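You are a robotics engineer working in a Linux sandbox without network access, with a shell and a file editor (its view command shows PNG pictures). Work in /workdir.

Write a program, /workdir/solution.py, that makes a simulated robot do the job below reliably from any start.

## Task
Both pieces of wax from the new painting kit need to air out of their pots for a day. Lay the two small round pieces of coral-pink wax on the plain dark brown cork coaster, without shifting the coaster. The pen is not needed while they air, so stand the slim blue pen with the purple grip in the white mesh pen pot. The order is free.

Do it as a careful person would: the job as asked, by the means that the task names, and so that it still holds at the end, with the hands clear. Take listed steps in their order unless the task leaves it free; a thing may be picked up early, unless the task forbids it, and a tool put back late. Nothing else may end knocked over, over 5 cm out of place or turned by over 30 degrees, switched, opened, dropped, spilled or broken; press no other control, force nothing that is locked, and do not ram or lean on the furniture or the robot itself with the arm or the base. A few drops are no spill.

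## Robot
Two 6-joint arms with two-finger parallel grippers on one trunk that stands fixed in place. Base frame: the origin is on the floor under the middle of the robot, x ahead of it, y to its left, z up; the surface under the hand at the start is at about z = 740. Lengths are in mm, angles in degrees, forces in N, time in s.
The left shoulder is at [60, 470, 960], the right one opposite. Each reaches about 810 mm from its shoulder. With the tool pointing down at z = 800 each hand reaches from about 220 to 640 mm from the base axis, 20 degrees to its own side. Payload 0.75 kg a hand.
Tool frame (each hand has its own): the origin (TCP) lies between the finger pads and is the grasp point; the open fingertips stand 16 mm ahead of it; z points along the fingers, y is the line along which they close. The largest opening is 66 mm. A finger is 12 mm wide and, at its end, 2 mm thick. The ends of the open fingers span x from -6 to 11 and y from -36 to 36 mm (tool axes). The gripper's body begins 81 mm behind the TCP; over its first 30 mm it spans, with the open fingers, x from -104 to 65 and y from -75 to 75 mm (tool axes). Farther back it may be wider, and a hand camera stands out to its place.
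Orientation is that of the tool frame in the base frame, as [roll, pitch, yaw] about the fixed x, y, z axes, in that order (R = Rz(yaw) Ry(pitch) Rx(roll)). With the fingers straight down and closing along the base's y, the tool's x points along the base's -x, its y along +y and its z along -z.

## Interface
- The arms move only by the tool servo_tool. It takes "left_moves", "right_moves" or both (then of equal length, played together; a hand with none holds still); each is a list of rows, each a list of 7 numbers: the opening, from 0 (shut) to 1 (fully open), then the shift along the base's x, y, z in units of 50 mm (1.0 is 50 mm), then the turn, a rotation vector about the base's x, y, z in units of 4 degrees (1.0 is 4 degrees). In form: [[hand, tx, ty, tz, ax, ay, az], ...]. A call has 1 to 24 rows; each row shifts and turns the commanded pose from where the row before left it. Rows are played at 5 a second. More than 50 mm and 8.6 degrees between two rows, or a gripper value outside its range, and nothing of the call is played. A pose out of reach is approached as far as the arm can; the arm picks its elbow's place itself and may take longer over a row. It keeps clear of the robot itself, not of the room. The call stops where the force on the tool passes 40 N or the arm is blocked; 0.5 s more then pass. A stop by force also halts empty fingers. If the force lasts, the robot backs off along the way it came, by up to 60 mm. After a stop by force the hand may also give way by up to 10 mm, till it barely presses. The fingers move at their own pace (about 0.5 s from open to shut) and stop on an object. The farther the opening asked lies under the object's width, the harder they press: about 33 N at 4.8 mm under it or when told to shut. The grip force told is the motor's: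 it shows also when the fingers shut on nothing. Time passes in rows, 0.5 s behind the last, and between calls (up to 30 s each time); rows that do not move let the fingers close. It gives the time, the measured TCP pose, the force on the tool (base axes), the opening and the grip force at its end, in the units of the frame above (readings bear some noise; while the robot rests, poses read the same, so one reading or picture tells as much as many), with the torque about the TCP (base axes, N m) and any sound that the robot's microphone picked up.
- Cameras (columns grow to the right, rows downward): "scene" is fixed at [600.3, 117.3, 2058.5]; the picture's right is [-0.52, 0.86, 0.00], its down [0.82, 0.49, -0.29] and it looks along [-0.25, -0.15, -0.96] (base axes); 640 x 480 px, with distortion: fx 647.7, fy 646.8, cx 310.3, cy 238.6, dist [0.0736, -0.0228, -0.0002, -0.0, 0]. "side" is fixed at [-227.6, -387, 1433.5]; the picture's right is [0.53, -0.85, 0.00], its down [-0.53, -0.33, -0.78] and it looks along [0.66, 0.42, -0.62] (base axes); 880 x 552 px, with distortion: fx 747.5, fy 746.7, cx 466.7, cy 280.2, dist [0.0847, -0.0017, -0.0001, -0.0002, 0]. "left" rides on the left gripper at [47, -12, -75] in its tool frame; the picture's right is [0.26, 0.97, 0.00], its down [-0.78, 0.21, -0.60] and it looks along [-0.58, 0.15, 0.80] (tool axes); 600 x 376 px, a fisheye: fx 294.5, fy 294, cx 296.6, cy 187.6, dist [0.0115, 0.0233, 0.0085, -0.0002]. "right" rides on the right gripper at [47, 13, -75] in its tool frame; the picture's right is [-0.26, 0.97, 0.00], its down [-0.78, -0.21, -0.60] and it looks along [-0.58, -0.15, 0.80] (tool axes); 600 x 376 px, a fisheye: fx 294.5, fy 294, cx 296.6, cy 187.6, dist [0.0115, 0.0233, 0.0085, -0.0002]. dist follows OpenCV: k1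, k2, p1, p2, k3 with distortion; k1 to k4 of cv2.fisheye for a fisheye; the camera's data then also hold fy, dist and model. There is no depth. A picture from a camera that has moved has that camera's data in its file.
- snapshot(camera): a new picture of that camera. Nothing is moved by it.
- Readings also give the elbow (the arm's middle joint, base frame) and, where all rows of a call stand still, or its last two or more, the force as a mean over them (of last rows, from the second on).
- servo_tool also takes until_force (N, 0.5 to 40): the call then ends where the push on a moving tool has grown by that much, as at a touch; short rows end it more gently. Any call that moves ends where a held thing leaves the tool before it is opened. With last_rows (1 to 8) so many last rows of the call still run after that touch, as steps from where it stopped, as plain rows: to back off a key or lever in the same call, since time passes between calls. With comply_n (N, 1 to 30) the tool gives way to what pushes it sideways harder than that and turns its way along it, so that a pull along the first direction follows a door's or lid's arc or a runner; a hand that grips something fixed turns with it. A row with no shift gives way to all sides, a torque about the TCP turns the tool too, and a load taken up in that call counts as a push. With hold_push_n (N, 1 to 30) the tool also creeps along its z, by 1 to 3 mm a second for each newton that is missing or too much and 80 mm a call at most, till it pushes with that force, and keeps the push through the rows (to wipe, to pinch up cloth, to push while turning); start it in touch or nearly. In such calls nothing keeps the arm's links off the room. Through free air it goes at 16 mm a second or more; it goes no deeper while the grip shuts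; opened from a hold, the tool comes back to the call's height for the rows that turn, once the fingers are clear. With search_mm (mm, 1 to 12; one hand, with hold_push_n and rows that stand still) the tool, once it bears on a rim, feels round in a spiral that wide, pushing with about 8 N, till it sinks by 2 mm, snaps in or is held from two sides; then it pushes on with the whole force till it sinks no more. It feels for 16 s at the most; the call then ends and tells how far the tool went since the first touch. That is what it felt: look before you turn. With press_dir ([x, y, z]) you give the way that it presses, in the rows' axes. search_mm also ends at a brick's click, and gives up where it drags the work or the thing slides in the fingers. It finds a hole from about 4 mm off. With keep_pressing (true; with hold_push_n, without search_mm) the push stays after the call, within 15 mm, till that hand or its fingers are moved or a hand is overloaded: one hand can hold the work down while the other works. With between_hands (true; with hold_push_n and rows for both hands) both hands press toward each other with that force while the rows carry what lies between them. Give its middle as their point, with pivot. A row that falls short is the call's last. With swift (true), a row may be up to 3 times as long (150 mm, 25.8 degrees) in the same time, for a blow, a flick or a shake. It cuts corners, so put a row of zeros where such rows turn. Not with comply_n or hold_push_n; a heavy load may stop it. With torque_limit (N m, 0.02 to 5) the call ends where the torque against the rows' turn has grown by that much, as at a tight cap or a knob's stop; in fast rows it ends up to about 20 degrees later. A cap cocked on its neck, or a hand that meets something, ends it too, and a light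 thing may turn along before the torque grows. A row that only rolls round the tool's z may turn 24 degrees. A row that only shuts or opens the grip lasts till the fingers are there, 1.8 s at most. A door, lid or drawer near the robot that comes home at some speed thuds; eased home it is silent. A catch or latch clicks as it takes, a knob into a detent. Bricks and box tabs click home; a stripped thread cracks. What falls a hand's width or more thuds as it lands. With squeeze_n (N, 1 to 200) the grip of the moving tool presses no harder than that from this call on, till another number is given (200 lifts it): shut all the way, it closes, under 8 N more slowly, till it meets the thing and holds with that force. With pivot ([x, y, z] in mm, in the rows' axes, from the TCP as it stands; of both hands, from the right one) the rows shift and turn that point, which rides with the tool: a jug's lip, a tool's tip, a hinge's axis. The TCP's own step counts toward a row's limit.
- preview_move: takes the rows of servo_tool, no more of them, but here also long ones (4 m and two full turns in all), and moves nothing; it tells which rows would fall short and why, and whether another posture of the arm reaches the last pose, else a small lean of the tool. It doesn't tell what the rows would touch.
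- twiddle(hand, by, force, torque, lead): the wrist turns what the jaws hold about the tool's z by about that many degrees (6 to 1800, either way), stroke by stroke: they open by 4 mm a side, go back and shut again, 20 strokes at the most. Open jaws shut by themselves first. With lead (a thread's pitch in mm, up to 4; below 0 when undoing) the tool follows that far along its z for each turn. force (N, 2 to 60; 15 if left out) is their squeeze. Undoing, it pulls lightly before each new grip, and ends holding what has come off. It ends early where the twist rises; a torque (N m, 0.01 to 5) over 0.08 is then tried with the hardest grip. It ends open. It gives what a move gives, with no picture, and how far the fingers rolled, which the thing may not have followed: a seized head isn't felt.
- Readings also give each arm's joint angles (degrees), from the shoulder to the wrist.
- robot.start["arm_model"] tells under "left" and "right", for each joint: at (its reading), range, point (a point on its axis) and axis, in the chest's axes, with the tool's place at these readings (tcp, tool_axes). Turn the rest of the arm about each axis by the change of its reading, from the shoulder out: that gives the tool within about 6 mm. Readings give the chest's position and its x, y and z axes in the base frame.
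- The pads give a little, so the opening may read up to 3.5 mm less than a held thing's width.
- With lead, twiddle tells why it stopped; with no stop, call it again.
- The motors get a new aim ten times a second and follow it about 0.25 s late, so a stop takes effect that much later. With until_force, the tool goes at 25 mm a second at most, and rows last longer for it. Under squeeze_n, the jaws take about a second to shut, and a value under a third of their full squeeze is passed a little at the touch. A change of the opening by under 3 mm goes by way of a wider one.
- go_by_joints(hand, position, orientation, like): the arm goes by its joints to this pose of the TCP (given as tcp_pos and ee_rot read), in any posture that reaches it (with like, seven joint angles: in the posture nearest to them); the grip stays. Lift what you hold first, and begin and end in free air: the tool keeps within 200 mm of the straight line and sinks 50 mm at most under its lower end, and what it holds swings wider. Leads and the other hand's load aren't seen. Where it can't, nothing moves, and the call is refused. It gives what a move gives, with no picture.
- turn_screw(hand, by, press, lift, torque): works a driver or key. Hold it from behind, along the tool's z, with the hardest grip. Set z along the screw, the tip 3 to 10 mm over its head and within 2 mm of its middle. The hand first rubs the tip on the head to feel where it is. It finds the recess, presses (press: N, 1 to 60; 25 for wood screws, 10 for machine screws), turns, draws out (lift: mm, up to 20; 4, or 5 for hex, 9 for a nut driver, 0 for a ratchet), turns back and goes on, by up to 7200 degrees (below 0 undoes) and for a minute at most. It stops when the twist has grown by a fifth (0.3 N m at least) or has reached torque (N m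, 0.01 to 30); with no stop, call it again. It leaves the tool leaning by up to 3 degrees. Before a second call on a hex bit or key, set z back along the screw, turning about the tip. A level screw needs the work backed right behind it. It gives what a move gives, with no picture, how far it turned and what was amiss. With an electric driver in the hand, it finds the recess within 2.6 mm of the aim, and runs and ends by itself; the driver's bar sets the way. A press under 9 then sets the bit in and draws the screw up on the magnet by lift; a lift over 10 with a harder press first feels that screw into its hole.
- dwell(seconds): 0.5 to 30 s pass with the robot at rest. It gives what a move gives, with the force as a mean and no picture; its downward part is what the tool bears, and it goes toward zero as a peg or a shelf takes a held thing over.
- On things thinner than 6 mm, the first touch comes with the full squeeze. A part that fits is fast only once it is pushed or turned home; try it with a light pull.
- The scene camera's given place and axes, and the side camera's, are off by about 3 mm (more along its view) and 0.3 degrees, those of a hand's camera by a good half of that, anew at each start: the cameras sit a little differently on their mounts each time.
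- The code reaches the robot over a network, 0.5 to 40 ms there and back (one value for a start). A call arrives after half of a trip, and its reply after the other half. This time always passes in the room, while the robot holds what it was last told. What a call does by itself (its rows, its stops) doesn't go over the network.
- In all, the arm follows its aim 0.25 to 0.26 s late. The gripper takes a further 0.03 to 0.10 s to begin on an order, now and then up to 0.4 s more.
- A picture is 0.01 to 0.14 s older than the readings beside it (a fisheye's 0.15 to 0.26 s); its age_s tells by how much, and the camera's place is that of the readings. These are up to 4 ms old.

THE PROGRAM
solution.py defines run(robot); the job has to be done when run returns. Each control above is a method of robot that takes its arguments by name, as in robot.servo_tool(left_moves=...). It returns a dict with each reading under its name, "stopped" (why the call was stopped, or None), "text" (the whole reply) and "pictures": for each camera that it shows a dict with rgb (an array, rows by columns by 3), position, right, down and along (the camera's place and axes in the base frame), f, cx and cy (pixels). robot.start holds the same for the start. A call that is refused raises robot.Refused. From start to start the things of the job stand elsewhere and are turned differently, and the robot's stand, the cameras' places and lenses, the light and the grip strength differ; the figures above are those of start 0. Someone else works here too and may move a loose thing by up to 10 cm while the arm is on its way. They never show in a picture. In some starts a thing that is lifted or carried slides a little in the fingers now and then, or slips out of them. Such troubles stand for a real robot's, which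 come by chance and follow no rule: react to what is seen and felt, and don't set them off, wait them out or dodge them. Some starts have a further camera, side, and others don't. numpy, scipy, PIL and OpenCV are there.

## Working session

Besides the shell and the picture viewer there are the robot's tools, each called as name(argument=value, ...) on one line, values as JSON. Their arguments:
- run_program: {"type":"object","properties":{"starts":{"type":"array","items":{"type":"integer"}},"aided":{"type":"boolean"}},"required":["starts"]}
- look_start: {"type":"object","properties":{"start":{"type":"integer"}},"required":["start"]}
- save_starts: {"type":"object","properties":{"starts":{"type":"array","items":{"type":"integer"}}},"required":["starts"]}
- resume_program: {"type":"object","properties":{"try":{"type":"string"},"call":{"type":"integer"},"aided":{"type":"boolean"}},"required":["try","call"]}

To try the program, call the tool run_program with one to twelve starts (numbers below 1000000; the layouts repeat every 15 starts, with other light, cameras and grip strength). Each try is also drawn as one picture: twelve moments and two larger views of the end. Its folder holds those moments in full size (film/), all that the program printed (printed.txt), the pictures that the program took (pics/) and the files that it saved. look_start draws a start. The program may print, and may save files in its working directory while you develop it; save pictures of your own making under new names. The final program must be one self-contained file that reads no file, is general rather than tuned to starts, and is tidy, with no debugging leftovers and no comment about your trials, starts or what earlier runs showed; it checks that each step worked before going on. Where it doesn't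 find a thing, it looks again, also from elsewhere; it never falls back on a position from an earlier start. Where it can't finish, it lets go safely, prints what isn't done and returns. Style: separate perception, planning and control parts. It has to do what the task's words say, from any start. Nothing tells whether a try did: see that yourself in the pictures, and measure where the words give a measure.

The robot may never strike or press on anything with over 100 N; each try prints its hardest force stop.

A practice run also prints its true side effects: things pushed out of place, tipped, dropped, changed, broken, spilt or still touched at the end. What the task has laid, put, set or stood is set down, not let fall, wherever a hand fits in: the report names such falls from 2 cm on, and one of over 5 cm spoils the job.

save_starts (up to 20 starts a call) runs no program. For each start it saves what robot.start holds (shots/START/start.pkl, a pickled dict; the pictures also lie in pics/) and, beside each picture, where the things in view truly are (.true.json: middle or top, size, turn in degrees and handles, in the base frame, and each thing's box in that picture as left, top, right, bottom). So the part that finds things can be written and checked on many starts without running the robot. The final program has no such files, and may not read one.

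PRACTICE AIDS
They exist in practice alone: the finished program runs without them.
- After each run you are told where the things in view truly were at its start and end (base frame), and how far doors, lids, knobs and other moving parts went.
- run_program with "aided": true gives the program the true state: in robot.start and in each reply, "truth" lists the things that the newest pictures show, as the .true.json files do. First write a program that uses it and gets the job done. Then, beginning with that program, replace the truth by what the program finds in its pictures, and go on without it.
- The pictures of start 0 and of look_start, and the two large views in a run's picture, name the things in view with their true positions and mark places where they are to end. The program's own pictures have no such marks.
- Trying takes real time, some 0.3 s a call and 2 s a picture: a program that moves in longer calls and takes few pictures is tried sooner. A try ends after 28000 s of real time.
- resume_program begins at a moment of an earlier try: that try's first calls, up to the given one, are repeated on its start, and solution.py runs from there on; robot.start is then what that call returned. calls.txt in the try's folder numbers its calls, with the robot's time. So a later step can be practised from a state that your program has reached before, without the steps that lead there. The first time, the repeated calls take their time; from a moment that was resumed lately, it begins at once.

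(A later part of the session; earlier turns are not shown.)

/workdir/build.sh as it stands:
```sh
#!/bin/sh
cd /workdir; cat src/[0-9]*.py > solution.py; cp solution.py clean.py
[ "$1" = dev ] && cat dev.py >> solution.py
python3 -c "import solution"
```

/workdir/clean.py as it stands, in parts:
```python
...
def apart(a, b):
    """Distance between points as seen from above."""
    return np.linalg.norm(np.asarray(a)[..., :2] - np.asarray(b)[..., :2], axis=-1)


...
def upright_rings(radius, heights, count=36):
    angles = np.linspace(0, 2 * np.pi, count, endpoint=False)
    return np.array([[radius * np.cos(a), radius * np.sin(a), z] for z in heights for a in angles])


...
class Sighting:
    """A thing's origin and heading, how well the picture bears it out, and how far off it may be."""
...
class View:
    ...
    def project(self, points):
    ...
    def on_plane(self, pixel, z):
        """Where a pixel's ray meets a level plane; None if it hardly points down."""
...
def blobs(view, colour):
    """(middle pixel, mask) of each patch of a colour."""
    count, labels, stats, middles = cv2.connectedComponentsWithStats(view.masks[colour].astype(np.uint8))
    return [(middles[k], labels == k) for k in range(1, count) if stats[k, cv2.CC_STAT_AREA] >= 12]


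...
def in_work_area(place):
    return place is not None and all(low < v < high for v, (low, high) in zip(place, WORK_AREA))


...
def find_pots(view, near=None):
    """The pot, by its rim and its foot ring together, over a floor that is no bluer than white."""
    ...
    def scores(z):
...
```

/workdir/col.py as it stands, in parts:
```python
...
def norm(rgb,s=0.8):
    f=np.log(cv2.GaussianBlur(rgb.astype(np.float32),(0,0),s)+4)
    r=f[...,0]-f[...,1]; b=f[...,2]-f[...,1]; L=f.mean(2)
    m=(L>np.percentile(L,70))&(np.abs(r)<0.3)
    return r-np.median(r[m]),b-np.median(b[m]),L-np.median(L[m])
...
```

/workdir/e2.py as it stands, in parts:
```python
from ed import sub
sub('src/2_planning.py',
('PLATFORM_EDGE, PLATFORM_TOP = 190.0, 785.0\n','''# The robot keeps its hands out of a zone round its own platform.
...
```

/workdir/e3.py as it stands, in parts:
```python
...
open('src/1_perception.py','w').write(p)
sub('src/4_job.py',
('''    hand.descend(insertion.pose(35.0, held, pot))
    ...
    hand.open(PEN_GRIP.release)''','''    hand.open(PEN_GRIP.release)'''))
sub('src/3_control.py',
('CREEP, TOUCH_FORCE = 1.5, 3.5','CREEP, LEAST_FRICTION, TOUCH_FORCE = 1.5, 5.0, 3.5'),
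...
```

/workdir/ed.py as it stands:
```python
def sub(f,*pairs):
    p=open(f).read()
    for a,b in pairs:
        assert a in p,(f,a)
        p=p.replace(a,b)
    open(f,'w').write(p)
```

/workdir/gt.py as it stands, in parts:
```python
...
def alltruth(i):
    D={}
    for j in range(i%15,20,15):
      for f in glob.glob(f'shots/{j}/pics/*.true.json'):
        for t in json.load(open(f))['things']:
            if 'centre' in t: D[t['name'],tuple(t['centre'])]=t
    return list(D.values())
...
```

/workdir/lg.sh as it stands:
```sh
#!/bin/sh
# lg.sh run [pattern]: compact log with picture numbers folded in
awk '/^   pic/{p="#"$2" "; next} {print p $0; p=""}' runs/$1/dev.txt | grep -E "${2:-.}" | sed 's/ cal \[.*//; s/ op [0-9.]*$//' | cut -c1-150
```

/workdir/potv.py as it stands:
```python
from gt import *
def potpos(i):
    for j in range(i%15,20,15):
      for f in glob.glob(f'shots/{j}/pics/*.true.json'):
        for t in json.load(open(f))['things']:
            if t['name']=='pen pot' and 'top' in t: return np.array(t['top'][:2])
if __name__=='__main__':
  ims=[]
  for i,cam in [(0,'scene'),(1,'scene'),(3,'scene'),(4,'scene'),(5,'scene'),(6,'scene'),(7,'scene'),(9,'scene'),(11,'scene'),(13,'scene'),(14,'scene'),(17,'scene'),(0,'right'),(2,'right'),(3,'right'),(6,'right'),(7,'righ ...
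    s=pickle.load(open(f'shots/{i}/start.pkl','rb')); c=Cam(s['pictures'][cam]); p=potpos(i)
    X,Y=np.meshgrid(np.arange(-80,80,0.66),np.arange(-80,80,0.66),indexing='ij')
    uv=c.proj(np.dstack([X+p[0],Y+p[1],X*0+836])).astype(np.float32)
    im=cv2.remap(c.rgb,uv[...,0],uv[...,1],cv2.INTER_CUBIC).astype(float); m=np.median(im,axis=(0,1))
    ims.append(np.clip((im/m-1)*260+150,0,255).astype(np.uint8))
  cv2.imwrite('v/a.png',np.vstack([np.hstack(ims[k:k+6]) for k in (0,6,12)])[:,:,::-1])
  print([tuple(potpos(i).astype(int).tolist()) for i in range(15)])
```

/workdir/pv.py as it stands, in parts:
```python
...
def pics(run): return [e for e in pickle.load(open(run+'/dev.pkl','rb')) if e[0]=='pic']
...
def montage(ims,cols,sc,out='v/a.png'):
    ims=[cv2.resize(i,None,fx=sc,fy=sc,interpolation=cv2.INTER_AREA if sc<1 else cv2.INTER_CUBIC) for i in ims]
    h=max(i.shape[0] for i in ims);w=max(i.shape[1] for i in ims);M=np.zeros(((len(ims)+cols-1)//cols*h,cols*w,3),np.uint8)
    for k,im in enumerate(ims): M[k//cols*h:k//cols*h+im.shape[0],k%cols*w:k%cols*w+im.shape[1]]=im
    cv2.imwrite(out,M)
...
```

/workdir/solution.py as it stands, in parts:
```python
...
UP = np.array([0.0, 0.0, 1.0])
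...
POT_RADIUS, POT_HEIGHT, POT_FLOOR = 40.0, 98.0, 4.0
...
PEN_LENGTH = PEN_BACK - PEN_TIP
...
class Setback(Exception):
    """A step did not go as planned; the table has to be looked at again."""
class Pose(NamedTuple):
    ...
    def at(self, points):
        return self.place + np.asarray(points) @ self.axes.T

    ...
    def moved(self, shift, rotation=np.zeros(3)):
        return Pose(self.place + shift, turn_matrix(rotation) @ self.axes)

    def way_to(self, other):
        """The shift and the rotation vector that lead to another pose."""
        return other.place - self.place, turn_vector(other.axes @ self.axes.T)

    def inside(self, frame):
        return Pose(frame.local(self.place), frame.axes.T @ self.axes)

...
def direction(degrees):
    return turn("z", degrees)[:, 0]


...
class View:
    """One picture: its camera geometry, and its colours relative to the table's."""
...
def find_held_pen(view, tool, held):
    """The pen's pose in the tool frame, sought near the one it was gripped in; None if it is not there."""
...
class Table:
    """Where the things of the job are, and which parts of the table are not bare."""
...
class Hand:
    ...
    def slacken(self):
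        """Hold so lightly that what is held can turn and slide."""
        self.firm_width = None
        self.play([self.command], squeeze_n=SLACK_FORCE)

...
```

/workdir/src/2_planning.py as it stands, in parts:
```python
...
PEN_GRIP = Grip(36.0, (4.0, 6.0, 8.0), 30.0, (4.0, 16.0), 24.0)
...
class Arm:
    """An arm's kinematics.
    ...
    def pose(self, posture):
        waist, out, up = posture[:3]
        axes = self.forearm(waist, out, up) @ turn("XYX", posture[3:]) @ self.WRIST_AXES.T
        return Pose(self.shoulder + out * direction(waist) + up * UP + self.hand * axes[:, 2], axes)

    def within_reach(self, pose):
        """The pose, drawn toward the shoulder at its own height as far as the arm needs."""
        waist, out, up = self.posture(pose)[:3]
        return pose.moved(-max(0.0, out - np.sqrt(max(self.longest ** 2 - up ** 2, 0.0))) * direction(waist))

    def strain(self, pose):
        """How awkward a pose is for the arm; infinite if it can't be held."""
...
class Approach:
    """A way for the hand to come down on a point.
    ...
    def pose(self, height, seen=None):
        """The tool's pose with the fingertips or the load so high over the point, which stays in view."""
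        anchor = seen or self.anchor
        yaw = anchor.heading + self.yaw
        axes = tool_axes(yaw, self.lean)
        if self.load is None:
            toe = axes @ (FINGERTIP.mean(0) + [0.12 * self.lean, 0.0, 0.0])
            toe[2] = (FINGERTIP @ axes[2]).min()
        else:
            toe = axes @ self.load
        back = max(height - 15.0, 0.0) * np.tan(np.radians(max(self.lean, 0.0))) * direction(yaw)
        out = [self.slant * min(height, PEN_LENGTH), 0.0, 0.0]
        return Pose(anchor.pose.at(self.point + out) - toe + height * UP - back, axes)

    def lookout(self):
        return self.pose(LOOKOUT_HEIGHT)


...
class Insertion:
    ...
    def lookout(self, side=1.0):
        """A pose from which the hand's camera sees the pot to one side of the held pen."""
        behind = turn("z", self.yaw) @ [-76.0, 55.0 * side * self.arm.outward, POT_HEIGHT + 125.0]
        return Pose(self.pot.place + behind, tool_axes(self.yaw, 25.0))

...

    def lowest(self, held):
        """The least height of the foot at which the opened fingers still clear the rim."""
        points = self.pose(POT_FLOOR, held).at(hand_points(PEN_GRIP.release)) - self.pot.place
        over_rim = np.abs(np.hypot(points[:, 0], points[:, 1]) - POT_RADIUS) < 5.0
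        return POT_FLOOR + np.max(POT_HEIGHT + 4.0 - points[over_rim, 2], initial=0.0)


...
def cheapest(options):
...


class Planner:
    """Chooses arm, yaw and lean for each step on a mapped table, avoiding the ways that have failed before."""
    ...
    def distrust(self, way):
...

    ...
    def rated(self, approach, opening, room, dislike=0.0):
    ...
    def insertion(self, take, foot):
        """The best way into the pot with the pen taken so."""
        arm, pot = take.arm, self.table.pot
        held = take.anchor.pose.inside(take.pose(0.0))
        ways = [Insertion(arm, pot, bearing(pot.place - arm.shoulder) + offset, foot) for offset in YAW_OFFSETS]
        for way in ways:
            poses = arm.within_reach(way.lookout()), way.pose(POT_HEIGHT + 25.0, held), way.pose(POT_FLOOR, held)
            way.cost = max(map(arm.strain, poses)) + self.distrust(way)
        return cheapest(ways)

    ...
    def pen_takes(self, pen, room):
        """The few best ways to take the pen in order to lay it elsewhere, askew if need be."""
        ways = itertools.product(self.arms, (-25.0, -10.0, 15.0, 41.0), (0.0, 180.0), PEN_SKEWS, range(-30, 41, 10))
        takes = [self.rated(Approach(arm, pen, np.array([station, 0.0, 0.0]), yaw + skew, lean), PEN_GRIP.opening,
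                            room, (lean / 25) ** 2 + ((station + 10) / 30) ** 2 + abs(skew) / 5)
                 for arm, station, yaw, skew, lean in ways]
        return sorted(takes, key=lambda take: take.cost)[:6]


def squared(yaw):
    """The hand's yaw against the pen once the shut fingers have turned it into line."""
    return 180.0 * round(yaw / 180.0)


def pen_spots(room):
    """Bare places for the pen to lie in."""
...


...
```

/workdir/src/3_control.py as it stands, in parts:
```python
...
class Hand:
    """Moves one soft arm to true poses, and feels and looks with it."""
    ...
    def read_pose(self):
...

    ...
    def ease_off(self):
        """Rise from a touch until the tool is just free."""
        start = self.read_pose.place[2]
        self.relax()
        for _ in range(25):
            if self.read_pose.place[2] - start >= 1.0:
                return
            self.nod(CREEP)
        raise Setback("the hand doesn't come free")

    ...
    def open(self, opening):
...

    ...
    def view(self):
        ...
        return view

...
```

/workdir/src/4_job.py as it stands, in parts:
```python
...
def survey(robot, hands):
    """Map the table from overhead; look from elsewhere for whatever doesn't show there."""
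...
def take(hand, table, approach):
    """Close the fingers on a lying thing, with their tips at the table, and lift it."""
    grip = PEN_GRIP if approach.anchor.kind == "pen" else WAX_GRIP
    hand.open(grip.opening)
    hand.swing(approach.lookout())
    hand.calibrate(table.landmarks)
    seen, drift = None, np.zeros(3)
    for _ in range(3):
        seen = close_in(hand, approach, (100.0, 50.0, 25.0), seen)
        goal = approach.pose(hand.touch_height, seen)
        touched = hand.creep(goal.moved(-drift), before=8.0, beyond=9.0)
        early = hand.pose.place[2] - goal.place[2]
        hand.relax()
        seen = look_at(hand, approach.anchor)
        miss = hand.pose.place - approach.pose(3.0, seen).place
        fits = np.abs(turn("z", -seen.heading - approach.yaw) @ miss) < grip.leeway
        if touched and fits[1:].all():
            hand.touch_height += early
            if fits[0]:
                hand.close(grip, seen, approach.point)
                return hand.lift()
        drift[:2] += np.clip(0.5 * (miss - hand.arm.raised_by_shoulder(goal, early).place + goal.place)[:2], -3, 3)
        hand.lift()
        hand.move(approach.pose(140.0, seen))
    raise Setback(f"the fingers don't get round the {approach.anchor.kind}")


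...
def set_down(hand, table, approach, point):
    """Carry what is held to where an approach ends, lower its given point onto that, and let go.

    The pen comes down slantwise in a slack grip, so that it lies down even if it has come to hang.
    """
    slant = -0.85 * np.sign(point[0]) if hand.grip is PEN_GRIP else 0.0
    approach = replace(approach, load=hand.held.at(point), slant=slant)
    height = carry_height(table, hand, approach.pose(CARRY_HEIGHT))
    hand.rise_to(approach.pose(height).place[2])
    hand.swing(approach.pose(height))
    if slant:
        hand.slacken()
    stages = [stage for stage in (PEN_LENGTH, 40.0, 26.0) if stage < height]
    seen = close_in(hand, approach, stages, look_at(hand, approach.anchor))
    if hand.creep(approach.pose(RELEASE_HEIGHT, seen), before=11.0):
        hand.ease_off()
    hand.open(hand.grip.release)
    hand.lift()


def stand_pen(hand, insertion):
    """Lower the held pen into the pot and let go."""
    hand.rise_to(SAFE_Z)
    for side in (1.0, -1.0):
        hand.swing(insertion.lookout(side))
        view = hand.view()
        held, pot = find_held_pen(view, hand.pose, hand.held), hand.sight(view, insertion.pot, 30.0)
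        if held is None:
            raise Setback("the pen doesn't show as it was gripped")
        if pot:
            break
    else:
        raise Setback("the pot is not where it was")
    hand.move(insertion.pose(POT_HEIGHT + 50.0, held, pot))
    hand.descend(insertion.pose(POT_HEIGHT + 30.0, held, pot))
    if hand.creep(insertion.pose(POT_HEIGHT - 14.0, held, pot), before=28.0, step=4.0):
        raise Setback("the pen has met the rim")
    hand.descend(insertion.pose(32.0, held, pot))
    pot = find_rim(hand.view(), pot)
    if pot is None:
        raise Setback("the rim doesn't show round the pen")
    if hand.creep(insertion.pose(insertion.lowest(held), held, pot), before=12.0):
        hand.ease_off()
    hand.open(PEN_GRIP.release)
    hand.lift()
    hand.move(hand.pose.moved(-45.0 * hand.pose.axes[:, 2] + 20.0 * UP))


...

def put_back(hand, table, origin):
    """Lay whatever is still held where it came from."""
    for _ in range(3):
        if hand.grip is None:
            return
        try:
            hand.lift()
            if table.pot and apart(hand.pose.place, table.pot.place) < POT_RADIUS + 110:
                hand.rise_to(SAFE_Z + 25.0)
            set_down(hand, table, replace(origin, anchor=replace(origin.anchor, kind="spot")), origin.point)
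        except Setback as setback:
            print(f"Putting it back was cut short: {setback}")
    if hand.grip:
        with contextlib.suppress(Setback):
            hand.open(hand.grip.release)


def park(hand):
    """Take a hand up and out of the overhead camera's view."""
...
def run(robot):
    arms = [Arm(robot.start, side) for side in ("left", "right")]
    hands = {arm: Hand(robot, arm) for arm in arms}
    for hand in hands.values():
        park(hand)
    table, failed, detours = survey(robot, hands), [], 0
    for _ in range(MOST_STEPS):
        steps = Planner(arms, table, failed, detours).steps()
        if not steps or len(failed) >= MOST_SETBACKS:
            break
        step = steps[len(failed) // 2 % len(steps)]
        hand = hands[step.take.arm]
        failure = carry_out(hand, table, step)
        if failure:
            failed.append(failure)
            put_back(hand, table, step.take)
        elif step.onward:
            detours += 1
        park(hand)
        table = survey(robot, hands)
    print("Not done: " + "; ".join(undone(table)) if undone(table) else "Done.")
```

```bash
cd /workdir && python3 - <<'E'
from ed import sub
sub('src/2_planning.py',
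('''        back = max(height - 15.0, 0.0) * np.tan(np.radians(max(self.lean, 0.0))) * direction(yaw)
        out = [self.slant * min(height, PEN_LENGTH), 0.0, 0.0]
        return Pose(anchor.pose.at(self.point + out) - toe + height * UP - back, axes)
''','''        if self.slant:
            aside = self.slant * min(height, PEN_LENGTH) * direction(anchor.heading)
        else:
            aside = -max(height - 15.0, 0.0) * np.tan(np.radians(max(self.lean, 0.0))) * direction(yaw)
        return Pose(anchor.pose.at(self.point) - toe + height * UP + aside, axes)
'''),
('''    def lowest(self, held):''','''    def strain(self, held):
        return max(self.arm.strain(self.pose(height, held)) for height in (POT_HEIGHT + 25.0, POT_FLOOR))

    def lowest(self, held):'''),
('''            poses = arm.within_reach(way.lookout()), way.pose(POT_HEIGHT + 25.0, held), way.pose(POT_FLOOR, held)
            way.cost = max(map(arm.strain, poses)) + self.distrust(way)
''','''            way.cost = max(arm.strain(arm.within_reach(way.lookout())), way.strain(held)) + self.distrust(way)
'''),
('''        return sorted(takes, key=lambda take: take.cost)[:6]
''','''        return sorted(takes, key=lambda take: take.cost)[:6]

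    def hanging_pen_lay(self, arm):
        """A way to lay down a pen that hangs from the fingers: they lean so far that it lies nearly level."""
        room = self.table.room(without=[self.table.pen])
        return cheapest(self.rated(Approach(arm, spot, np.array([-45.0, 0.0, 0.0]), 0.0, 35.0), PEN_GRIP.release, room)
                        for spot in pen_spots(room))
'''))
sub('src/3_control.py',('for _ in range(25):','for _ in range(40):'))
sub('src/4_job.py',
('slant = -0.85 * np.sign(point[0]) if','slant = -0.85 * np.sign(approach.point[0]) if'),
('so that it lies down even if it has come to hang.','so that its long end may touch first and trail.'),
('''        if held is None:
            raise Setback("the pen doesn't show as it was gripped")
''','''        if held is None or np.isinf(insertion.strain(held)):
            raise Setback("the pen doesn't sit as it was gripped")
'''),
('''def put_back(hand, table, origin):
    """Lay whatever is still held where it came from."""
''','''def pen_hangs(hand):
    """Whether the held pen has swung far down, or even out of sight behind the fingertips."""
    held = find_held_pen(hand.view(), hand.pose, hand.held)
    return held is None or np.linalg.norm(hand.held.way_to(held)[1]) > 57.0


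def put_back(hand, planner, origin):
    """Lay whatever is still held where it came from, or on a bare spot."""
    table, back = planner.table, replace(origin, anchor=replace(origin.anchor, kind="spot"))
'''),
('''            set_down(hand, table, replace(origin, anchor=replace(origin.anchor, kind="spot")), origin.point)
''','''            hanging = hand.grip is PEN_GRIP and pen_hangs(hand)
            set_down(hand, table, (hanging and planner.hanging_pen_lay(hand.arm)) or back, origin.point)
'''),
('''        steps = Planner(arms, table, failed, detours).steps()
''','''        planner = Planner(arms, table, failed, detours)
        steps = planner.steps()
'''),
('put_back(hand, table, step.take)','put_back(hand, planner, step.take)'))
E
./build.sh dev; python3 - <<'E'
import pv,pickle,numpy as np,clean as S,cv2
P=pv.pics('runs/011_start14'); pickle.dump(P[24][2]['picture'],open('/workdir/v/p24.pkl','wb'))
print(P[24][1])
st=pickle.load(open('shots/14/start.pkl','rb')); arms=[S.Arm(st,s) for s in('left','right')]
a=S.Planner(arms,S.Table(pv.view(P[24])),[],0).hanging_pen_lay(arms[1]); print(a.anchor,a.cost)
E
cat > probe_hang.py <<'E'

_main=_run
def _run(robot):
    arms=[Arm(robot.start,s) for s in('left','right')]; hands={a:Hand(robot,a) for a in arms}; hand=hands[arms[1]]
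    table=Table(View(_pk.load(open('/workdir/v/p24.pkl','rb'))))
    pen=table.pen
    a=Approach(arms[1],pen,np.array([-25.,0,0]),180.,-30.)
    hand.calibration.error=np.array([-4.7,-7.4,1.1,-2.8,1.8,0.1]); hand.command=hand.read_pose.moved([2.6,3,4])
    hand.lag=(np.array([0,0,-9.]),np.zeros(3)); hand.friction=[6.7,6.3,7.3]
    hand.held=pen.pose.inside(a.pose(1.)); hand.grip=PEN_GRIP; hand.asked_opening=0.
    put_back(hand,Planner(arms,table,[],0),a); park(hand); survey(robot,hands)
E
cat probe_hang.py >> solution.py
```

```text
scene
Sighting(kind='spot', place=array([300.,   0., 740.]), heading=135, quality=1.0, doubt=0.0) 2.1090442500745294
```

resume_program(try="011_start14", call=123)

```text
start 14: the program ran to its end; ended at 163 s after 33 calls; force stops 0; side effects: none; picture: runs/019_start14/film.png
truly, at the start (base frame, mm): piece of pink wax middle [305.0, 185.0, 743.0], turned -117.0 degrees; round cork coaster middle [385.0, 172.0, 742.0], turned 91.0 degrees; piece of pink wax middle [286.0, 30.0, 743.0], turned 10.0 degrees; blue drill pen middle [286.0, -229.0, 746.0], turned 96.0 degrees; pen pot top [517.0, -208.0, 744.0], turned -69.0 degrees; clear wax pot middle [498.0, 240.0, 747.0], turned -90.0 degrees; white drill tray middle [520.0, 135.0, 745.0], turned -96.0 degrees; lid of the clear wax pot middle [370.0, 350.0, 744.0], turned -90.0 degrees; clear wax pot middle [515.0, 285.0, 747.0], turned -90.0 degrees; multi-placer of the blue drill pen middle [280.0, -169.0, 744.0], turned 96.0 degrees; small glazed dish middle [502.0, 22.0, 748.0], turned -90.0 degrees; lid of the clear wax pot middle [400.0, 400.0, 744.0], turned -90.0 degrees; pen pot middle [517.0, -208.0, 789.0], turned -69.0 degrees; long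 drawstring middle [588.0, 309.0, 747.0]; cream drawstring pouch middle [548.0, 378.0, 753.0]; short drawstring middle [619.0, 339.0, 757.0]
truly, at the end (base frame, mm): piece of pink wax middle [396.0, 162.0, 748.0], turned -73.0 degrees; round cork coaster middle [385.0, 172.0, 742.0], turned 91.0 degrees; piece of pink wax middle [368.0, 185.0, 748.0], turned 32.0 degrees; blue drill pen middle [299.0, 3.0, 746.0], turned 137.0 degrees; pen pot top [517.0, -208.0, 744.0], turned -69.0 degrees; multi-placer of the pink drill pen middle [350.0, -410.0, 744.0], turned -90.0 degrees; pink drill pen middle [350.0, -350.0, 746.0], turned -90.0 degrees; lid of the clear wax pot middle [400.0, 400.0, 744.0], turned -90.0 degrees; lid of the clear wax pot middle [370.0, 350.0, 744.0], turned -90.0 degrees; yellow flat-backed gem middle [494.0, -447.0, 744.0], turned -90.0 degrees; blue flat-backed gem middle [491.0, -420.0, 744.0], turned -90.0 degrees; red flat-backed gem middle [487.0, -393.0, 744.0], turned -90.0 degrees; green drill tray middle [500.0, -420.0, 745.0], turned -82.0 degrees; purple flat-backed gem middle [510.0, -423.0, 744.0], turned -90.0 degrees; orange flat-backed gem middle [513.0, -450.0, 744.0], turned -90.0 degrees; green flat-backed gem middle [506.0, -396.0, 744.0], turned -90.0 degrees
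truly, parts that move: upper arm of the tweezers turns from 0 (shut) to 3 (open) degrees: -0 at the start, -0 to -0 on the way, -0 at the end
```

```bash
cd /workdir && python3 - <<'E'
from ed import sub
sub('src/4_job.py',('''        raise Setback("the rim doesn't show round the pen")
''','''        raise Setback("the rim doesn't show round the pen")
    hand.slacken()
'''))
E
./build.sh dev; cat >> solution.py <<'E'

_main=_run
def _run(robot):
    robot.start.setdefault('arm_model',_pk.load(open('/workdir/shots/14/start.pkl','rb'))['arm_model']); print(list(robot.start['pictures']))
    _main(robot)
E
```

```text
(no output)
```

resume_program(try="011_start14", call=131)

```text
start 14: the program ran to its end; ended at 250 s after 113 calls; force stops 0; side effects: none; picture: runs/020_start14/film.png
truly, at the start (base frame, mm): piece of pink wax middle [305.0, 185.0, 743.0], turned -117.0 degrees; round cork coaster middle [385.0, 172.0, 742.0], turned 91.0 degrees; piece of pink wax middle [286.0, 30.0, 743.0], turned 10.0 degrees; blue drill pen middle [286.0, -229.0, 746.0], turned 96.0 degrees; pen pot top [517.0, -208.0, 744.0], turned -69.0 degrees; clear wax pot middle [498.0, 240.0, 747.0], turned -90.0 degrees; white drill tray middle [520.0, 135.0, 745.0], turned -96.0 degrees; lid of the clear wax pot middle [370.0, 350.0, 744.0], turned -90.0 degrees; clear wax pot middle [515.0, 285.0, 747.0], turned -90.0 degrees; multi-placer of the blue drill pen middle [280.0, -169.0, 744.0], turned 96.0 degrees; small glazed dish middle [502.0, 22.0, 748.0], turned -90.0 degrees; lid of the clear wax pot middle [400.0, 400.0, 744.0], turned -90.0 degrees; pen pot middle [517.0, -208.0, 789.0], turned -69.0 degrees; long drawstring middle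 [588.0, 309.0, 747.0]; cream drawstring pouch middle [548.0, 378.0, 753.0]; short drawstring middle [619.0, 339.0, 757.0]
truly, at the end (base frame, mm): piece of pink wax middle [396.0, 162.0, 748.0], turned -73.0 degrees; round cork coaster middle [385.0, 172.0, 742.0], turned 91.0 degrees; piece of pink wax middle [368.0, 185.0, 748.0], turned 32.0 degrees; blue drill pen middle [524.0, -207.0, 799.0], turned 166.0 degrees; pen pot top [517.0, -208.0, 744.0], turned -69.0 degrees; multi-placer of the pink drill pen middle [350.0, -410.0, 744.0], turned -90.0 degrees; pink drill pen middle [350.0, -350.0, 746.0], turned -90.0 degrees; lid of the clear wax pot middle [400.0, 400.0, 744.0], turned -90.0 degrees; lid of the clear wax pot middle [370.0, 350.0, 744.0], turned -90.0 degrees; yellow flat-backed gem middle [494.0, -447.0, 744.0], turned -90.0 degrees; blue flat-backed gem middle [491.0, -420.0, 744.0], turned -90.0 degrees; red flat-backed gem middle [487.0, -393.0, 744.0], turned -90.0 degrees; green drill tray middle [500.0, -420.0, 745.0], turned -82.0 degrees; purple flat-backed gem middle [510.0, -423.0, 744.0], turned -90.0 degrees; orange flat-backed gem middle [513.0, -450.0, 744.0], turned -90.0 degrees; green flat-backed gem middle [506.0, -396.0, 744.0], turned -90.0 degrees
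truly, parts that move: upper arm of the tweezers turns from 0 (shut) to 3 (open) degrees: -0 at the start, -0 to -0 on the way, -0 at the end
['side']
Done.
```

```bash
cd /workdir && ./lg.sh 020_start14 'survey|TAKE|SETB|creep|closed|held pen|rim|opened' | cut -c1-130; ./build.sh dev; wc -l clean.py; awk 'length>120' clean.py | wc -l
```

```text
#0 survey wax[394.,151.9,745.]q0.93 wax[365.9,174.7,745.]q0.81 coaster[383.1,160.8,740.]q0.76 pen[682.8,-163.6,740.]q0.41 pot[515.
TAKE pen right lean 30 yaw 375 [15.,0.,0.] cost 24.3
138 r opened 36.1 [306.6,-464.9,999.7]
154 r creep True [662.2,-163.8,766.] fric [3.6,5.2,6.3] dz 5.3 tipz 748.7 F [-14.7,-9.,9.3]
156 r closed 6.6 33.3 [659.,-158.7,765.5]
176 r creep False [363.5,-76.2,768.8] fric [4.3,5.1,4.4] dz 0.5 tipz 751.4 F [-12.8,-9.3,6.7]
177 r opened 24.2 [363.3,-76.3,768.]
#6 survey wax[366.1,174.6,745.]q0.89 wax[394.1,152.,745.]q0.82 coaster[383.2,160.7,740.]q0.76 pen[362.7,-65.6,740.]q0.67 pot[515.5
TAKE pen right lean -30.0 yaw 137 [-25.,0.,0.] cost 0.8
188 r opened 36.3 [305.2,-468.,999.8]
211 r creep True [339.7,-43.3,755.9] fric [5.7,5.3,5.5] dz -8.2 tipz 740.6 F [-3.5,-4.6,10.3]
213 r closed 11.9 32.8 [339.5,-43.3,755.7]
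#12 held pen ['[2.7,0.8,-0.7]', '[-0.6,1.4,1.]']
232 r creep False [529.2,-230.5,928.9] fric [5.5,5.6,6.6] dz 0.3 tipz 912.1 F [-10.5,-8.2,1.6]
#13 rim ('[-2.,0.,-6.]', 0.74)
242 r creep False [513.7,-224.8,842.4] fric [6.6,3.6,5.5] dz -0.2 tipz 825.6 F [-9.5,-9.,4.6]
243 r opened 24.4 [512.5,-225.4,839.2]
#14 survey wax[394.,152.1,745.]q0.87 wax[366.,174.7,745.]q0.81 coaster[383.,160.6,740.]q0.75 pot[515.5,-218.5,740.]q0.56 None inpo
1306 clean.py
2
```

```bash
cd /workdir && python3 - <<'E'
from ed import sub
sub('src/4_job.py',('''            hand.touch_height += early
''','''            hand.touch_height = np.clip(hand.touch_height + early, 1.0, 6.0)
'''))
E
./build.sh dev; awk 'length>120{print FILENAME": "FNR}' src/*.py; cat tperc.py | head -50; ls shots | wc -l
```

```text
src/2_planning.py: 58
src/2_planning.py: 271
import sys,pickle,time,numpy as np
import solution as S
from gt import alltruth
from potv import potpos
np.set_printoptions(precision=1,suppress=True,linewidth=200)
def report(v,i,pot=True):
    T=alltruth(i); out=[]
    for name,f,key in(('wax',S.find_waxes,'piece of pink wax'),('coa',S.find_coasters,'round cork coaster'),('pen',S.find_pens,'blue drill pen'),('pot',S.find_pots,None)):
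        if name=='pot' and not pot: continue
        tr=[t for t in T if t['name']==key] if key else [dict(centre=[*potpos(i),0],yaw=0)]
        for s in (f(v,potpos(i)) if name=='pot' and v.on_hand else f(v)):
            t=min(tr,key=lambda t:S.apart(t['centre'],s.place)); e=s.place-[*t['centre'][:2],740]
            out.append(f"{name}{'!!' if np.linalg.norm(e[:2])>(45 if v.on_hand else 14) else ''}({e[0]:.0f},{e[1]:.0f},{e[2]:.0f}"+(f",{(s.heading-t['yaw']+180)%360-180:.0f}d" if name=='pen' else '')+f" q{s.quality:.2f})")
    return ' '.join(out)
if __name__=='__main__':
  for cam in sys.argv[1].split(','):
    for i in range(int(sys.argv[2]),int(sys.argv[3])):
        s=pickle.load(open(f'shots/{i}/start.pkl','rb'))
        if cam not in s['pictures']: continue
        t=time.time(); r=report(S.View(s['pictures'][cam]),i); print(cam[:2],i,r,f'{time.time()-t:.1f}s')
20
```

save_starts(starts=[100,101,102,103,104,105,106,107,108,109,110,111,112,113,114,115,116,117,118,119])

```text
shots/100: start.pkl, pics/000_scene.true.json, pics/000_right.true.json, pics/000_left.true.json, pics/000_side.true.json
shots/101: start.pkl, pics/000_scene.true.json, pics/000_right.true.json, pics/000_left.true.json, pics/000_side.true.json
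shots/102: start.pkl, pics/000_scene.true.json, pics/000_right.true.json, pics/000_left.true.json, pics/000_side.true.json
shots/103: start.pkl, pics/000_scene.true.json, pics/000_right.true.json, pics/000_left.true.json, pics/000_side.true.json
shots/104: start.pkl, pics/000_scene.true.json, pics/000_right.true.json, pics/000_left.true.json, pics/000_side.true.json
shots/105: start.pkl, pics/000_scene.true.json, pics/000_right.true.json, pics/000_left.true.json, pics/000_side.true.json
shots/106: start.pkl, pics/000_scene.true.json, pics/000_right.true.json, pics/000_left.true.json, pics/000_side.true.json
shots/107: start.pkl, pics/000_scene.true.json, pics/000_right.true.json, pics/000_left.true.json, pics/000_side.true.json
shots/108: start.pkl, pics/000_scene.true.json, pics/000_right.true.json, pics/000_left.true.json, pics/000_side.true.json
shots/109: start.pkl, pics/000_scene.true.json, pics/000_right.true.json, pics/000_left.true.json, pics/000_side.true.json
shots/110: start.pkl, pics/000_scene.true.json, pics/000_right.true.json, pics/000_left.true.json, pics/000_side.true.json
shots/111: start.pkl, pics/000_scene.true.json, pics/000_right.true.json, pics/000_left.true.json, pics/000_side.true.json
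shots/112: start.pkl, pics/000_scene.true.json, pics/000_right.true.json, pics/000_left.true.json, pics/000_side.true.json
shots/113: start.pkl, pics/000_scene.true.json, pics/000_right.true.json, pics/000_left.true.json, pics/000_side.true.json
shots/114: start.pkl, pics/000_scene.true.json, pics/000_right.true.json, pics/000_left.true.json, pics/000_side.true.json
shots/115: start.pkl, pics/000_scene.true.json, pics/000_right.true.json, pics/000_left.true.json, pics/000_side.true.json
shots/116: start.pkl, pics/000_scene.true.json, pics/000_right.true.json, pics/000_left.true.json, pics/000_side.true.json
shots/117: start.pkl, pics/000_scene.true.json, pics/000_right.true.json, pics/000_left.true.json, pics/000_side.true.json
shots/118: start.pkl, pics/000_scene.true.json, pics/000_right.true.json, pics/000_left.true.json, pics/000_side.true.json
shots/119: start.pkl, pics/000_scene.true.json, pics/000_right.true.json, pics/000_left.true.json, pics/000_side.true.json
```

```bash
cd /workdir; cat gt.py potv.py | head -50
```

```text
from col import *
import sys
def contour(ch,thr,seed,bad,rad=45):
    m=(ch>thr).astype(np.uint8); n,l,st,ce=cv2.connectedComponentsWithStats(m)
    c=[k for k in range(1,n) if st[k,4]>40 and np.linalg.norm(ce[k]-seed)<rad]
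    if not c: return None
    k=max(c,key=lambda k:st[k,4]); m=(l==k).astype(np.uint8)
    cs=max(cv2.findContours(m,cv2.RETR_EXTERNAL,cv2.CHAIN_APPROX_NONE)[0],key=len)[:,0]
    if bad[cs[:,1],cs[:,0]].mean()>0.05: return None
    gy,gx=np.gradient(ch); g=np.c_[gx[cs[:,1],cs[:,0]],gy[cs[:,1],cs[:,0]]]; n=np.linalg.norm(g,axis=1)+1e-6
    st=np.clip((thr-ch[cs[:,1],cs[:,0]])/n,-1,1)
    return cs+g/n[:,None]*st[:,None]
def cyl(pos,d,c,r,z0,z1):
    a=pos[:2]+d[:,:2]*((z0-pos[2])/d[:,2:])-c; b=pos[:2]+d[:,:2]*((z1-pos[2])/d[:,2:])-c
    e=b-a; t=np.clip(-(a*e).sum(1)/((e*e).sum(1)+1e-9),0,1)
    return np.linalg.norm(a+e*t[:,None],axis=1)-r
def cent(cs):
    M=cv2.moments(cs.astype(np.float32)); return np.array([M['m10'],M['m01']])/M['m00']
def alltruth(i):
    D={}
    for j in range(i%15,20,15):
      for f in glob.glob(f'shots/{j}/pics/*.true.json'):
        for t in json.load(open(f))['things']:
            if 'centre' in t: D[t['name'],tuple(t['centre'])]=t
    return list(D.values())
def truepose(c,truth,x0):
    r,b,L=norm(c.rgb); bad=cv2.dilate(((L<-1.7)&(b>-0.2)&(b<0.2)&(r<0.3)).astype(np.uint8),np.ones((5,5)))>0; bad[:3]=1;bad[-3:]=1;bad[:,:3]=1;bad[:,-3:]=1
    obs=[]; pts=[]; c0=c.moved(x0)
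    for t in truth:
        p=np.array(t['centre'],float); seed=c0.proj(p)
        if t['name'] in('blue drill pen','pink drill pen'):
            u=np.array([np.cos(np.radians(t['yaw'])),np.sin(np.radians(t['yaw'])),-0.035])
            cs=contour(b+0.3*r,0.36,c0.proj(p-14*u),bad)
            if cs is not None and 'blue' in t['name']: pts.append((cent(cs),p-14*u))
            if 'blue' in t['name']:
                cs=contour(-r,0.25,c0.proj(p+28*u),bad)
                if cs is not None and cv2.contourArea(cs.astype(np.float32))>0.6*48*8.4*(294/np.linalg.norm(p-c.pos))**2*0.6: pts.append((cent(cs),p+28*u))
            continue
        if 'pink wax' in t['name']: cs=contour(r,0.36,seed,bad); g=(13,740.5,746.5)
        elif 'coaster' in t['name']: cs=contour(-L*(cv2.dilate((b<-0.25).astype(np.uint8),np.ones((5,5)))),0.62,seed,bad); g=(41,740,745)
        elif 'dish' in t['name']: cs=contour(cv2.GaussianBlur(b-r,(0,0),0.8),0.085,seed,bad); g=(40.5,755,756)
        else: continue
        if cs is None or len(cs)<20: continue
        d=c.rays(cs[::max(1,len(cs)//40)])
        f=least_squares(lambda v:cyl(c0.pos+[0,0,v[2]],Rot.from_rotvec(x0[3:],degrees=True).apply(d),v[:2],*g),[p[0],p[1],0],loss='soft_l1',f_scale=0.5)
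        if np.median(np.abs(f.fun))<0.025*g[0]+0.25 and abs(f.x[2])<45: obs.append((d,p[:2],g))
    def res(x):
        R=Rot.from_rotvec(x[3:6],degrees=True)
        return np.concatenate([cyl(c.pos+x[:3],R.apply(d),p,g[0]+x[6+k],*g[1:])*200/np.linalg.norm(c.pos-[*p,740]) for k,(d,p,g) in enumerate(obs)]+[(c.moved(x[:6]).proj(P)-uv) for uv,P in pts]+[x[6:]/0.15,(x[:3]-x0[:3])/25,(x[3:6]-x0[3:])/8])
    n=len(obs)+len(pts)/2
```

```bash
cd /workdir && cat > tp2.py <<'E'
import sys,pickle,numpy as np,json,glob,clean as S
from gt import alltruth
from potv import potpos
for i in range(int(sys.argv[1]),int(sys.argv[2])):
    s=pickle.load(open(f'shots/{i}/start.pkl','rb')); T=alltruth(i%15); o=[]
    for cam,pic in s['pictures'].items():
        v=S.View(pic); c=''
        for name,f,key in(('w',S.find_waxes,'piece of pink wax'),('c',S.find_coasters,'round cork coaster'),('p',S.find_pens,'blue drill pen'),('P',S.find_pots,None)):
            if name=='P' and v.on_hand: continue
            tr=[t['centre'] for t in T if t['name']==key] if key else [[*potpos(i%15),0]]
            got=f(v)
            for g in got:
                e=min([S.apart(t,g.place) for t in tr]+[999]); c+=f"{name}{g.quality*10:.0f}"+(f"!!({e:.0f})" if e>(50 if v.on_hand else 18) else '')
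            # visible but missed
            for t in tr:
                P=np.array([*t[:2],745. if key else 790.]); ring=v.project(P+S.upright_rings({'w':13,'c':41,'p':45,'P':45}[name],(0,),12)).round().astype(int)
                ok=(ring>=0).all() and (ring[:,0]<v.hidden.shape[1]).all() and (ring[:,1]<v.hidden.shape[0]).all() and not v.hidden[ring[:,1],ring[:,0]].any()
                if ok and not any(S.apart(t,g.place)<60 for g in got): c+=f"<MISS {name}>"
        o.append(f"{cam[:2]}:{c}")
    print(i,*o,flush=True)
E
python3 tp2.py 100 120
```

```text
100 sc:w9w9c9p7P6 ri:<MISS w>c10 le:w10w9c10 si:w9w9c10p7P6
101 sc:w9w9c9p6P6 ri:w4c6 le:w9w9c10p4 si:w9w9c10p6P6
102 sc:w9w9c9p7P4 ri:w10w6 le:w9w9 si:w9w9c9p7P6
103 sc:w9w9c9P4 ri:w10p9 le:w9w9c5p6 si:w10w9c10p7P5
104 sc:w9w8c9p4P6 ri:c4 le:c8 si:w9w9c9p7P6
105 sc:w9w9c9p6P4 ri:w7<MISS c>p3 le:w10w10c8p6 si:w9w9c9p7P6
106 sc:w9w9c6p7P3 ri:c10 le:w10w9c10 si:w9w9c10p6P6
107 sc:w9w9c8p7P5 ri:c8 le:w7c7 si:w9w9c9p7P6
108 sc:w9w7c9p7P5 ri:p8 le:w9w9c10p8 si:w9w9c10p5P7
109 sc:w10w9c9P4 ri:p5 le:w5c10p7 si:w9w9c10p6P5
110 sc:w9w9c6p6P4 ri:w10c4 le:w9c10 si:w9w7c10p6P6
111 sc:w9w6c8p5P6 ri: le:w8 si:w9w9c9p8P6
112 sc:w9w9c7p8P4 ri:w10c10 le:w9w6c10p4!!(58) si:w9w9c10p7P6
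113 sc:w9w9c9p7 ri:w5c4p9 le:w9w5c10 si:w9w9c10p6P6
114 sc:w9w9c10p6P6 ri:w9<MISS w>p9 le:w10w9c10p6 si:w9w9c9p5P5
115 sc:w9w9c9p5P5 ri:w6w6c10 le:w9w9c10 si:w9w9c10p5P7
116 sc:w9w9c9p5P5 ri:w7c6 le:w9w9c10 si:w9w9c9p8P7
117 sc:w9w9c9p6P4 ri:w10w5 le:w10w10 si:w8w5c10p8P5
118 sc:w9w9c9p7P6 ri:w9w6c6p9 le:w9w9c10p7 si:w9w7c9p6P5
119 sc:w9w9c9p4P5 ri:c3 le:w8c10 si:w9w9c10p8P6
```

```bash
cd /workdir && python3 - <<'E'
import pickle,numpy as np,cv2,clean as S,pv
from potv import potpos
ims=[]
for i in (106,113,102,105,109,110,112,117):
    s=pickle.load(open(f'shots/{i}/start.pkl','rb')); pic=s['pictures']['scene']; v=S.View(pic)
    u=v.project(np.array([*potpos(i%15),790.])).round().astype(int)
    im=cv2.copyMakeBorder(pic['rgb'][:,:,::-1],50,50,50,50,0)[u[1]:u[1]+100,u[0]:u[0]+100]
    im=cv2.resize(im,None,fx=2.6,fy=2.6,interpolation=cv2.INTER_CUBIC); p=S.find_pots(v)
    cv2.putText(im,f"{i} {p[0].quality if p else 0:.2f}",(4,16),0,0.6,(0,255,0),2); ims.append(im)
pv.montage(ims,4,1.0)
E
```

```text
(no output)
```

View /workdir/v/a.png

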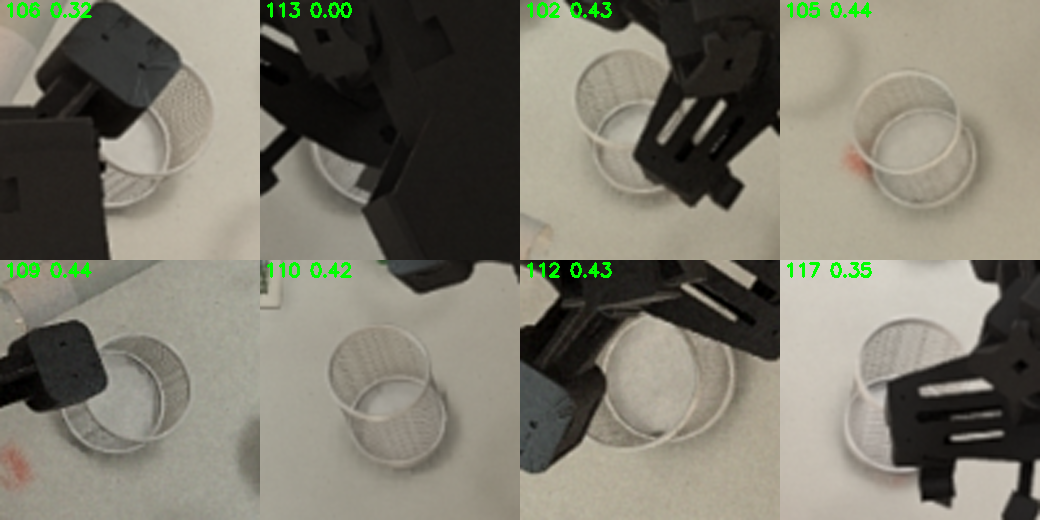

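```bash
cd /workdir && cat > potm.py <<'E'
import pickle,numpy as np,cv2,clean as S,glob,pv
from potv import potpos
from gt import alltruth
keep={}
def lp(xs,ys,levels,scores):
    keep['s']=scores(levels[0]); keep['g']=np.stack(np.meshgrid(xs,ys,indexing='ij'),-1); return S.Sighting('pot',np.zeros(3),quality=0)
S.likeliest_pot=lp
for cam in ('scene','side'):
  o=[];st=[]
  for i in [*range(20),*range(100,120)]:
    s=pickle.load(open(f'shots/{i}/start.pkl','rb'))
    if cam not in s['pictures']: continue
    v=S.View(s['pictures'][cam]); S.find_pots(v); d=S.apart(keep['g'],np.array(potpos(i%15)))
    o.append(f"{keep['s'][d<25].max():.2f}/{keep['s'][d>60].max():.2f}")
    if cam=='scene':
        T=alltruth(i%15); W=[t['centre'] for t in T if 'pink' in t['name'] or 'coaster' in t['name']]
        for mid,patch in S.blobs(v,'coral'):
            p=v.on_plane(mid,743.)
            if S.in_work_area(p) and 260<p[0]<480 and abs(p[1])<330 and min(S.apart(w,p) for w in W)>65: st.append((i,p[:2].round().tolist(),int(patch.sum()),round(float(np.percentile(v.red[patch],75)),2)))
  print(cam,*o); print(st)
E
python3 potm.py
```

```text
scene 0.42/0.36 0.55/0.24 0.55/0.29 0.51/0.31 0.54/0.29 0.48/0.34 0.48/0.32 0.60/0.32 0.66/0.20 0.60/0.30 0.46/0.24 0.63/0.34 0.44/0.34 0.58/0.38 0.56/0.25 0.33/0.35 0.64/0.34 0.58/0.26 0.47/0.28 0.57/0.39 0.60/0.34 0.63/0.34 0.43/0.26 0.43/0.32 0.64/0.31 0.44/0.35 0.32/0.26 0.50/0.21 0.54/0.30 0.44/0.41 0.42/0.33 0.56/0.27 0.43/0.33 0.08/0.28 0.65/0.39 0.53/0.37 0.49/0.30 0.35/0.26 0.63/0.32 0.54/0.32
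[]
side 0.72/0.36 0.62/0.19 0.63/0.23 0.66/0.18 0.51/0.29 0.42/0.29 0.57/0.26 0.59/0.32 0.51/0.24 0.54/0.24 0.64/0.19 0.52/0.26 0.60/0.18 0.61/0.27 0.61/0.25 0.56/0.37 0.61/0.25 0.65/0.20 0.66/0.25 0.65/0.29 0.56/0.26 0.61/0.19 0.57/0.20 0.54/0.28 0.59/0.23 0.61/0.27 0.64/0.32 0.64/0.20 0.66/0.19 0.46/0.27 0.59/0.20 0.60/0.19 0.60/0.28 0.57/0.24 0.46/0.37 0.67/0.29 0.66/0.30 0.45/0.32 0.53/0.24 0.61/0.25
[]
```

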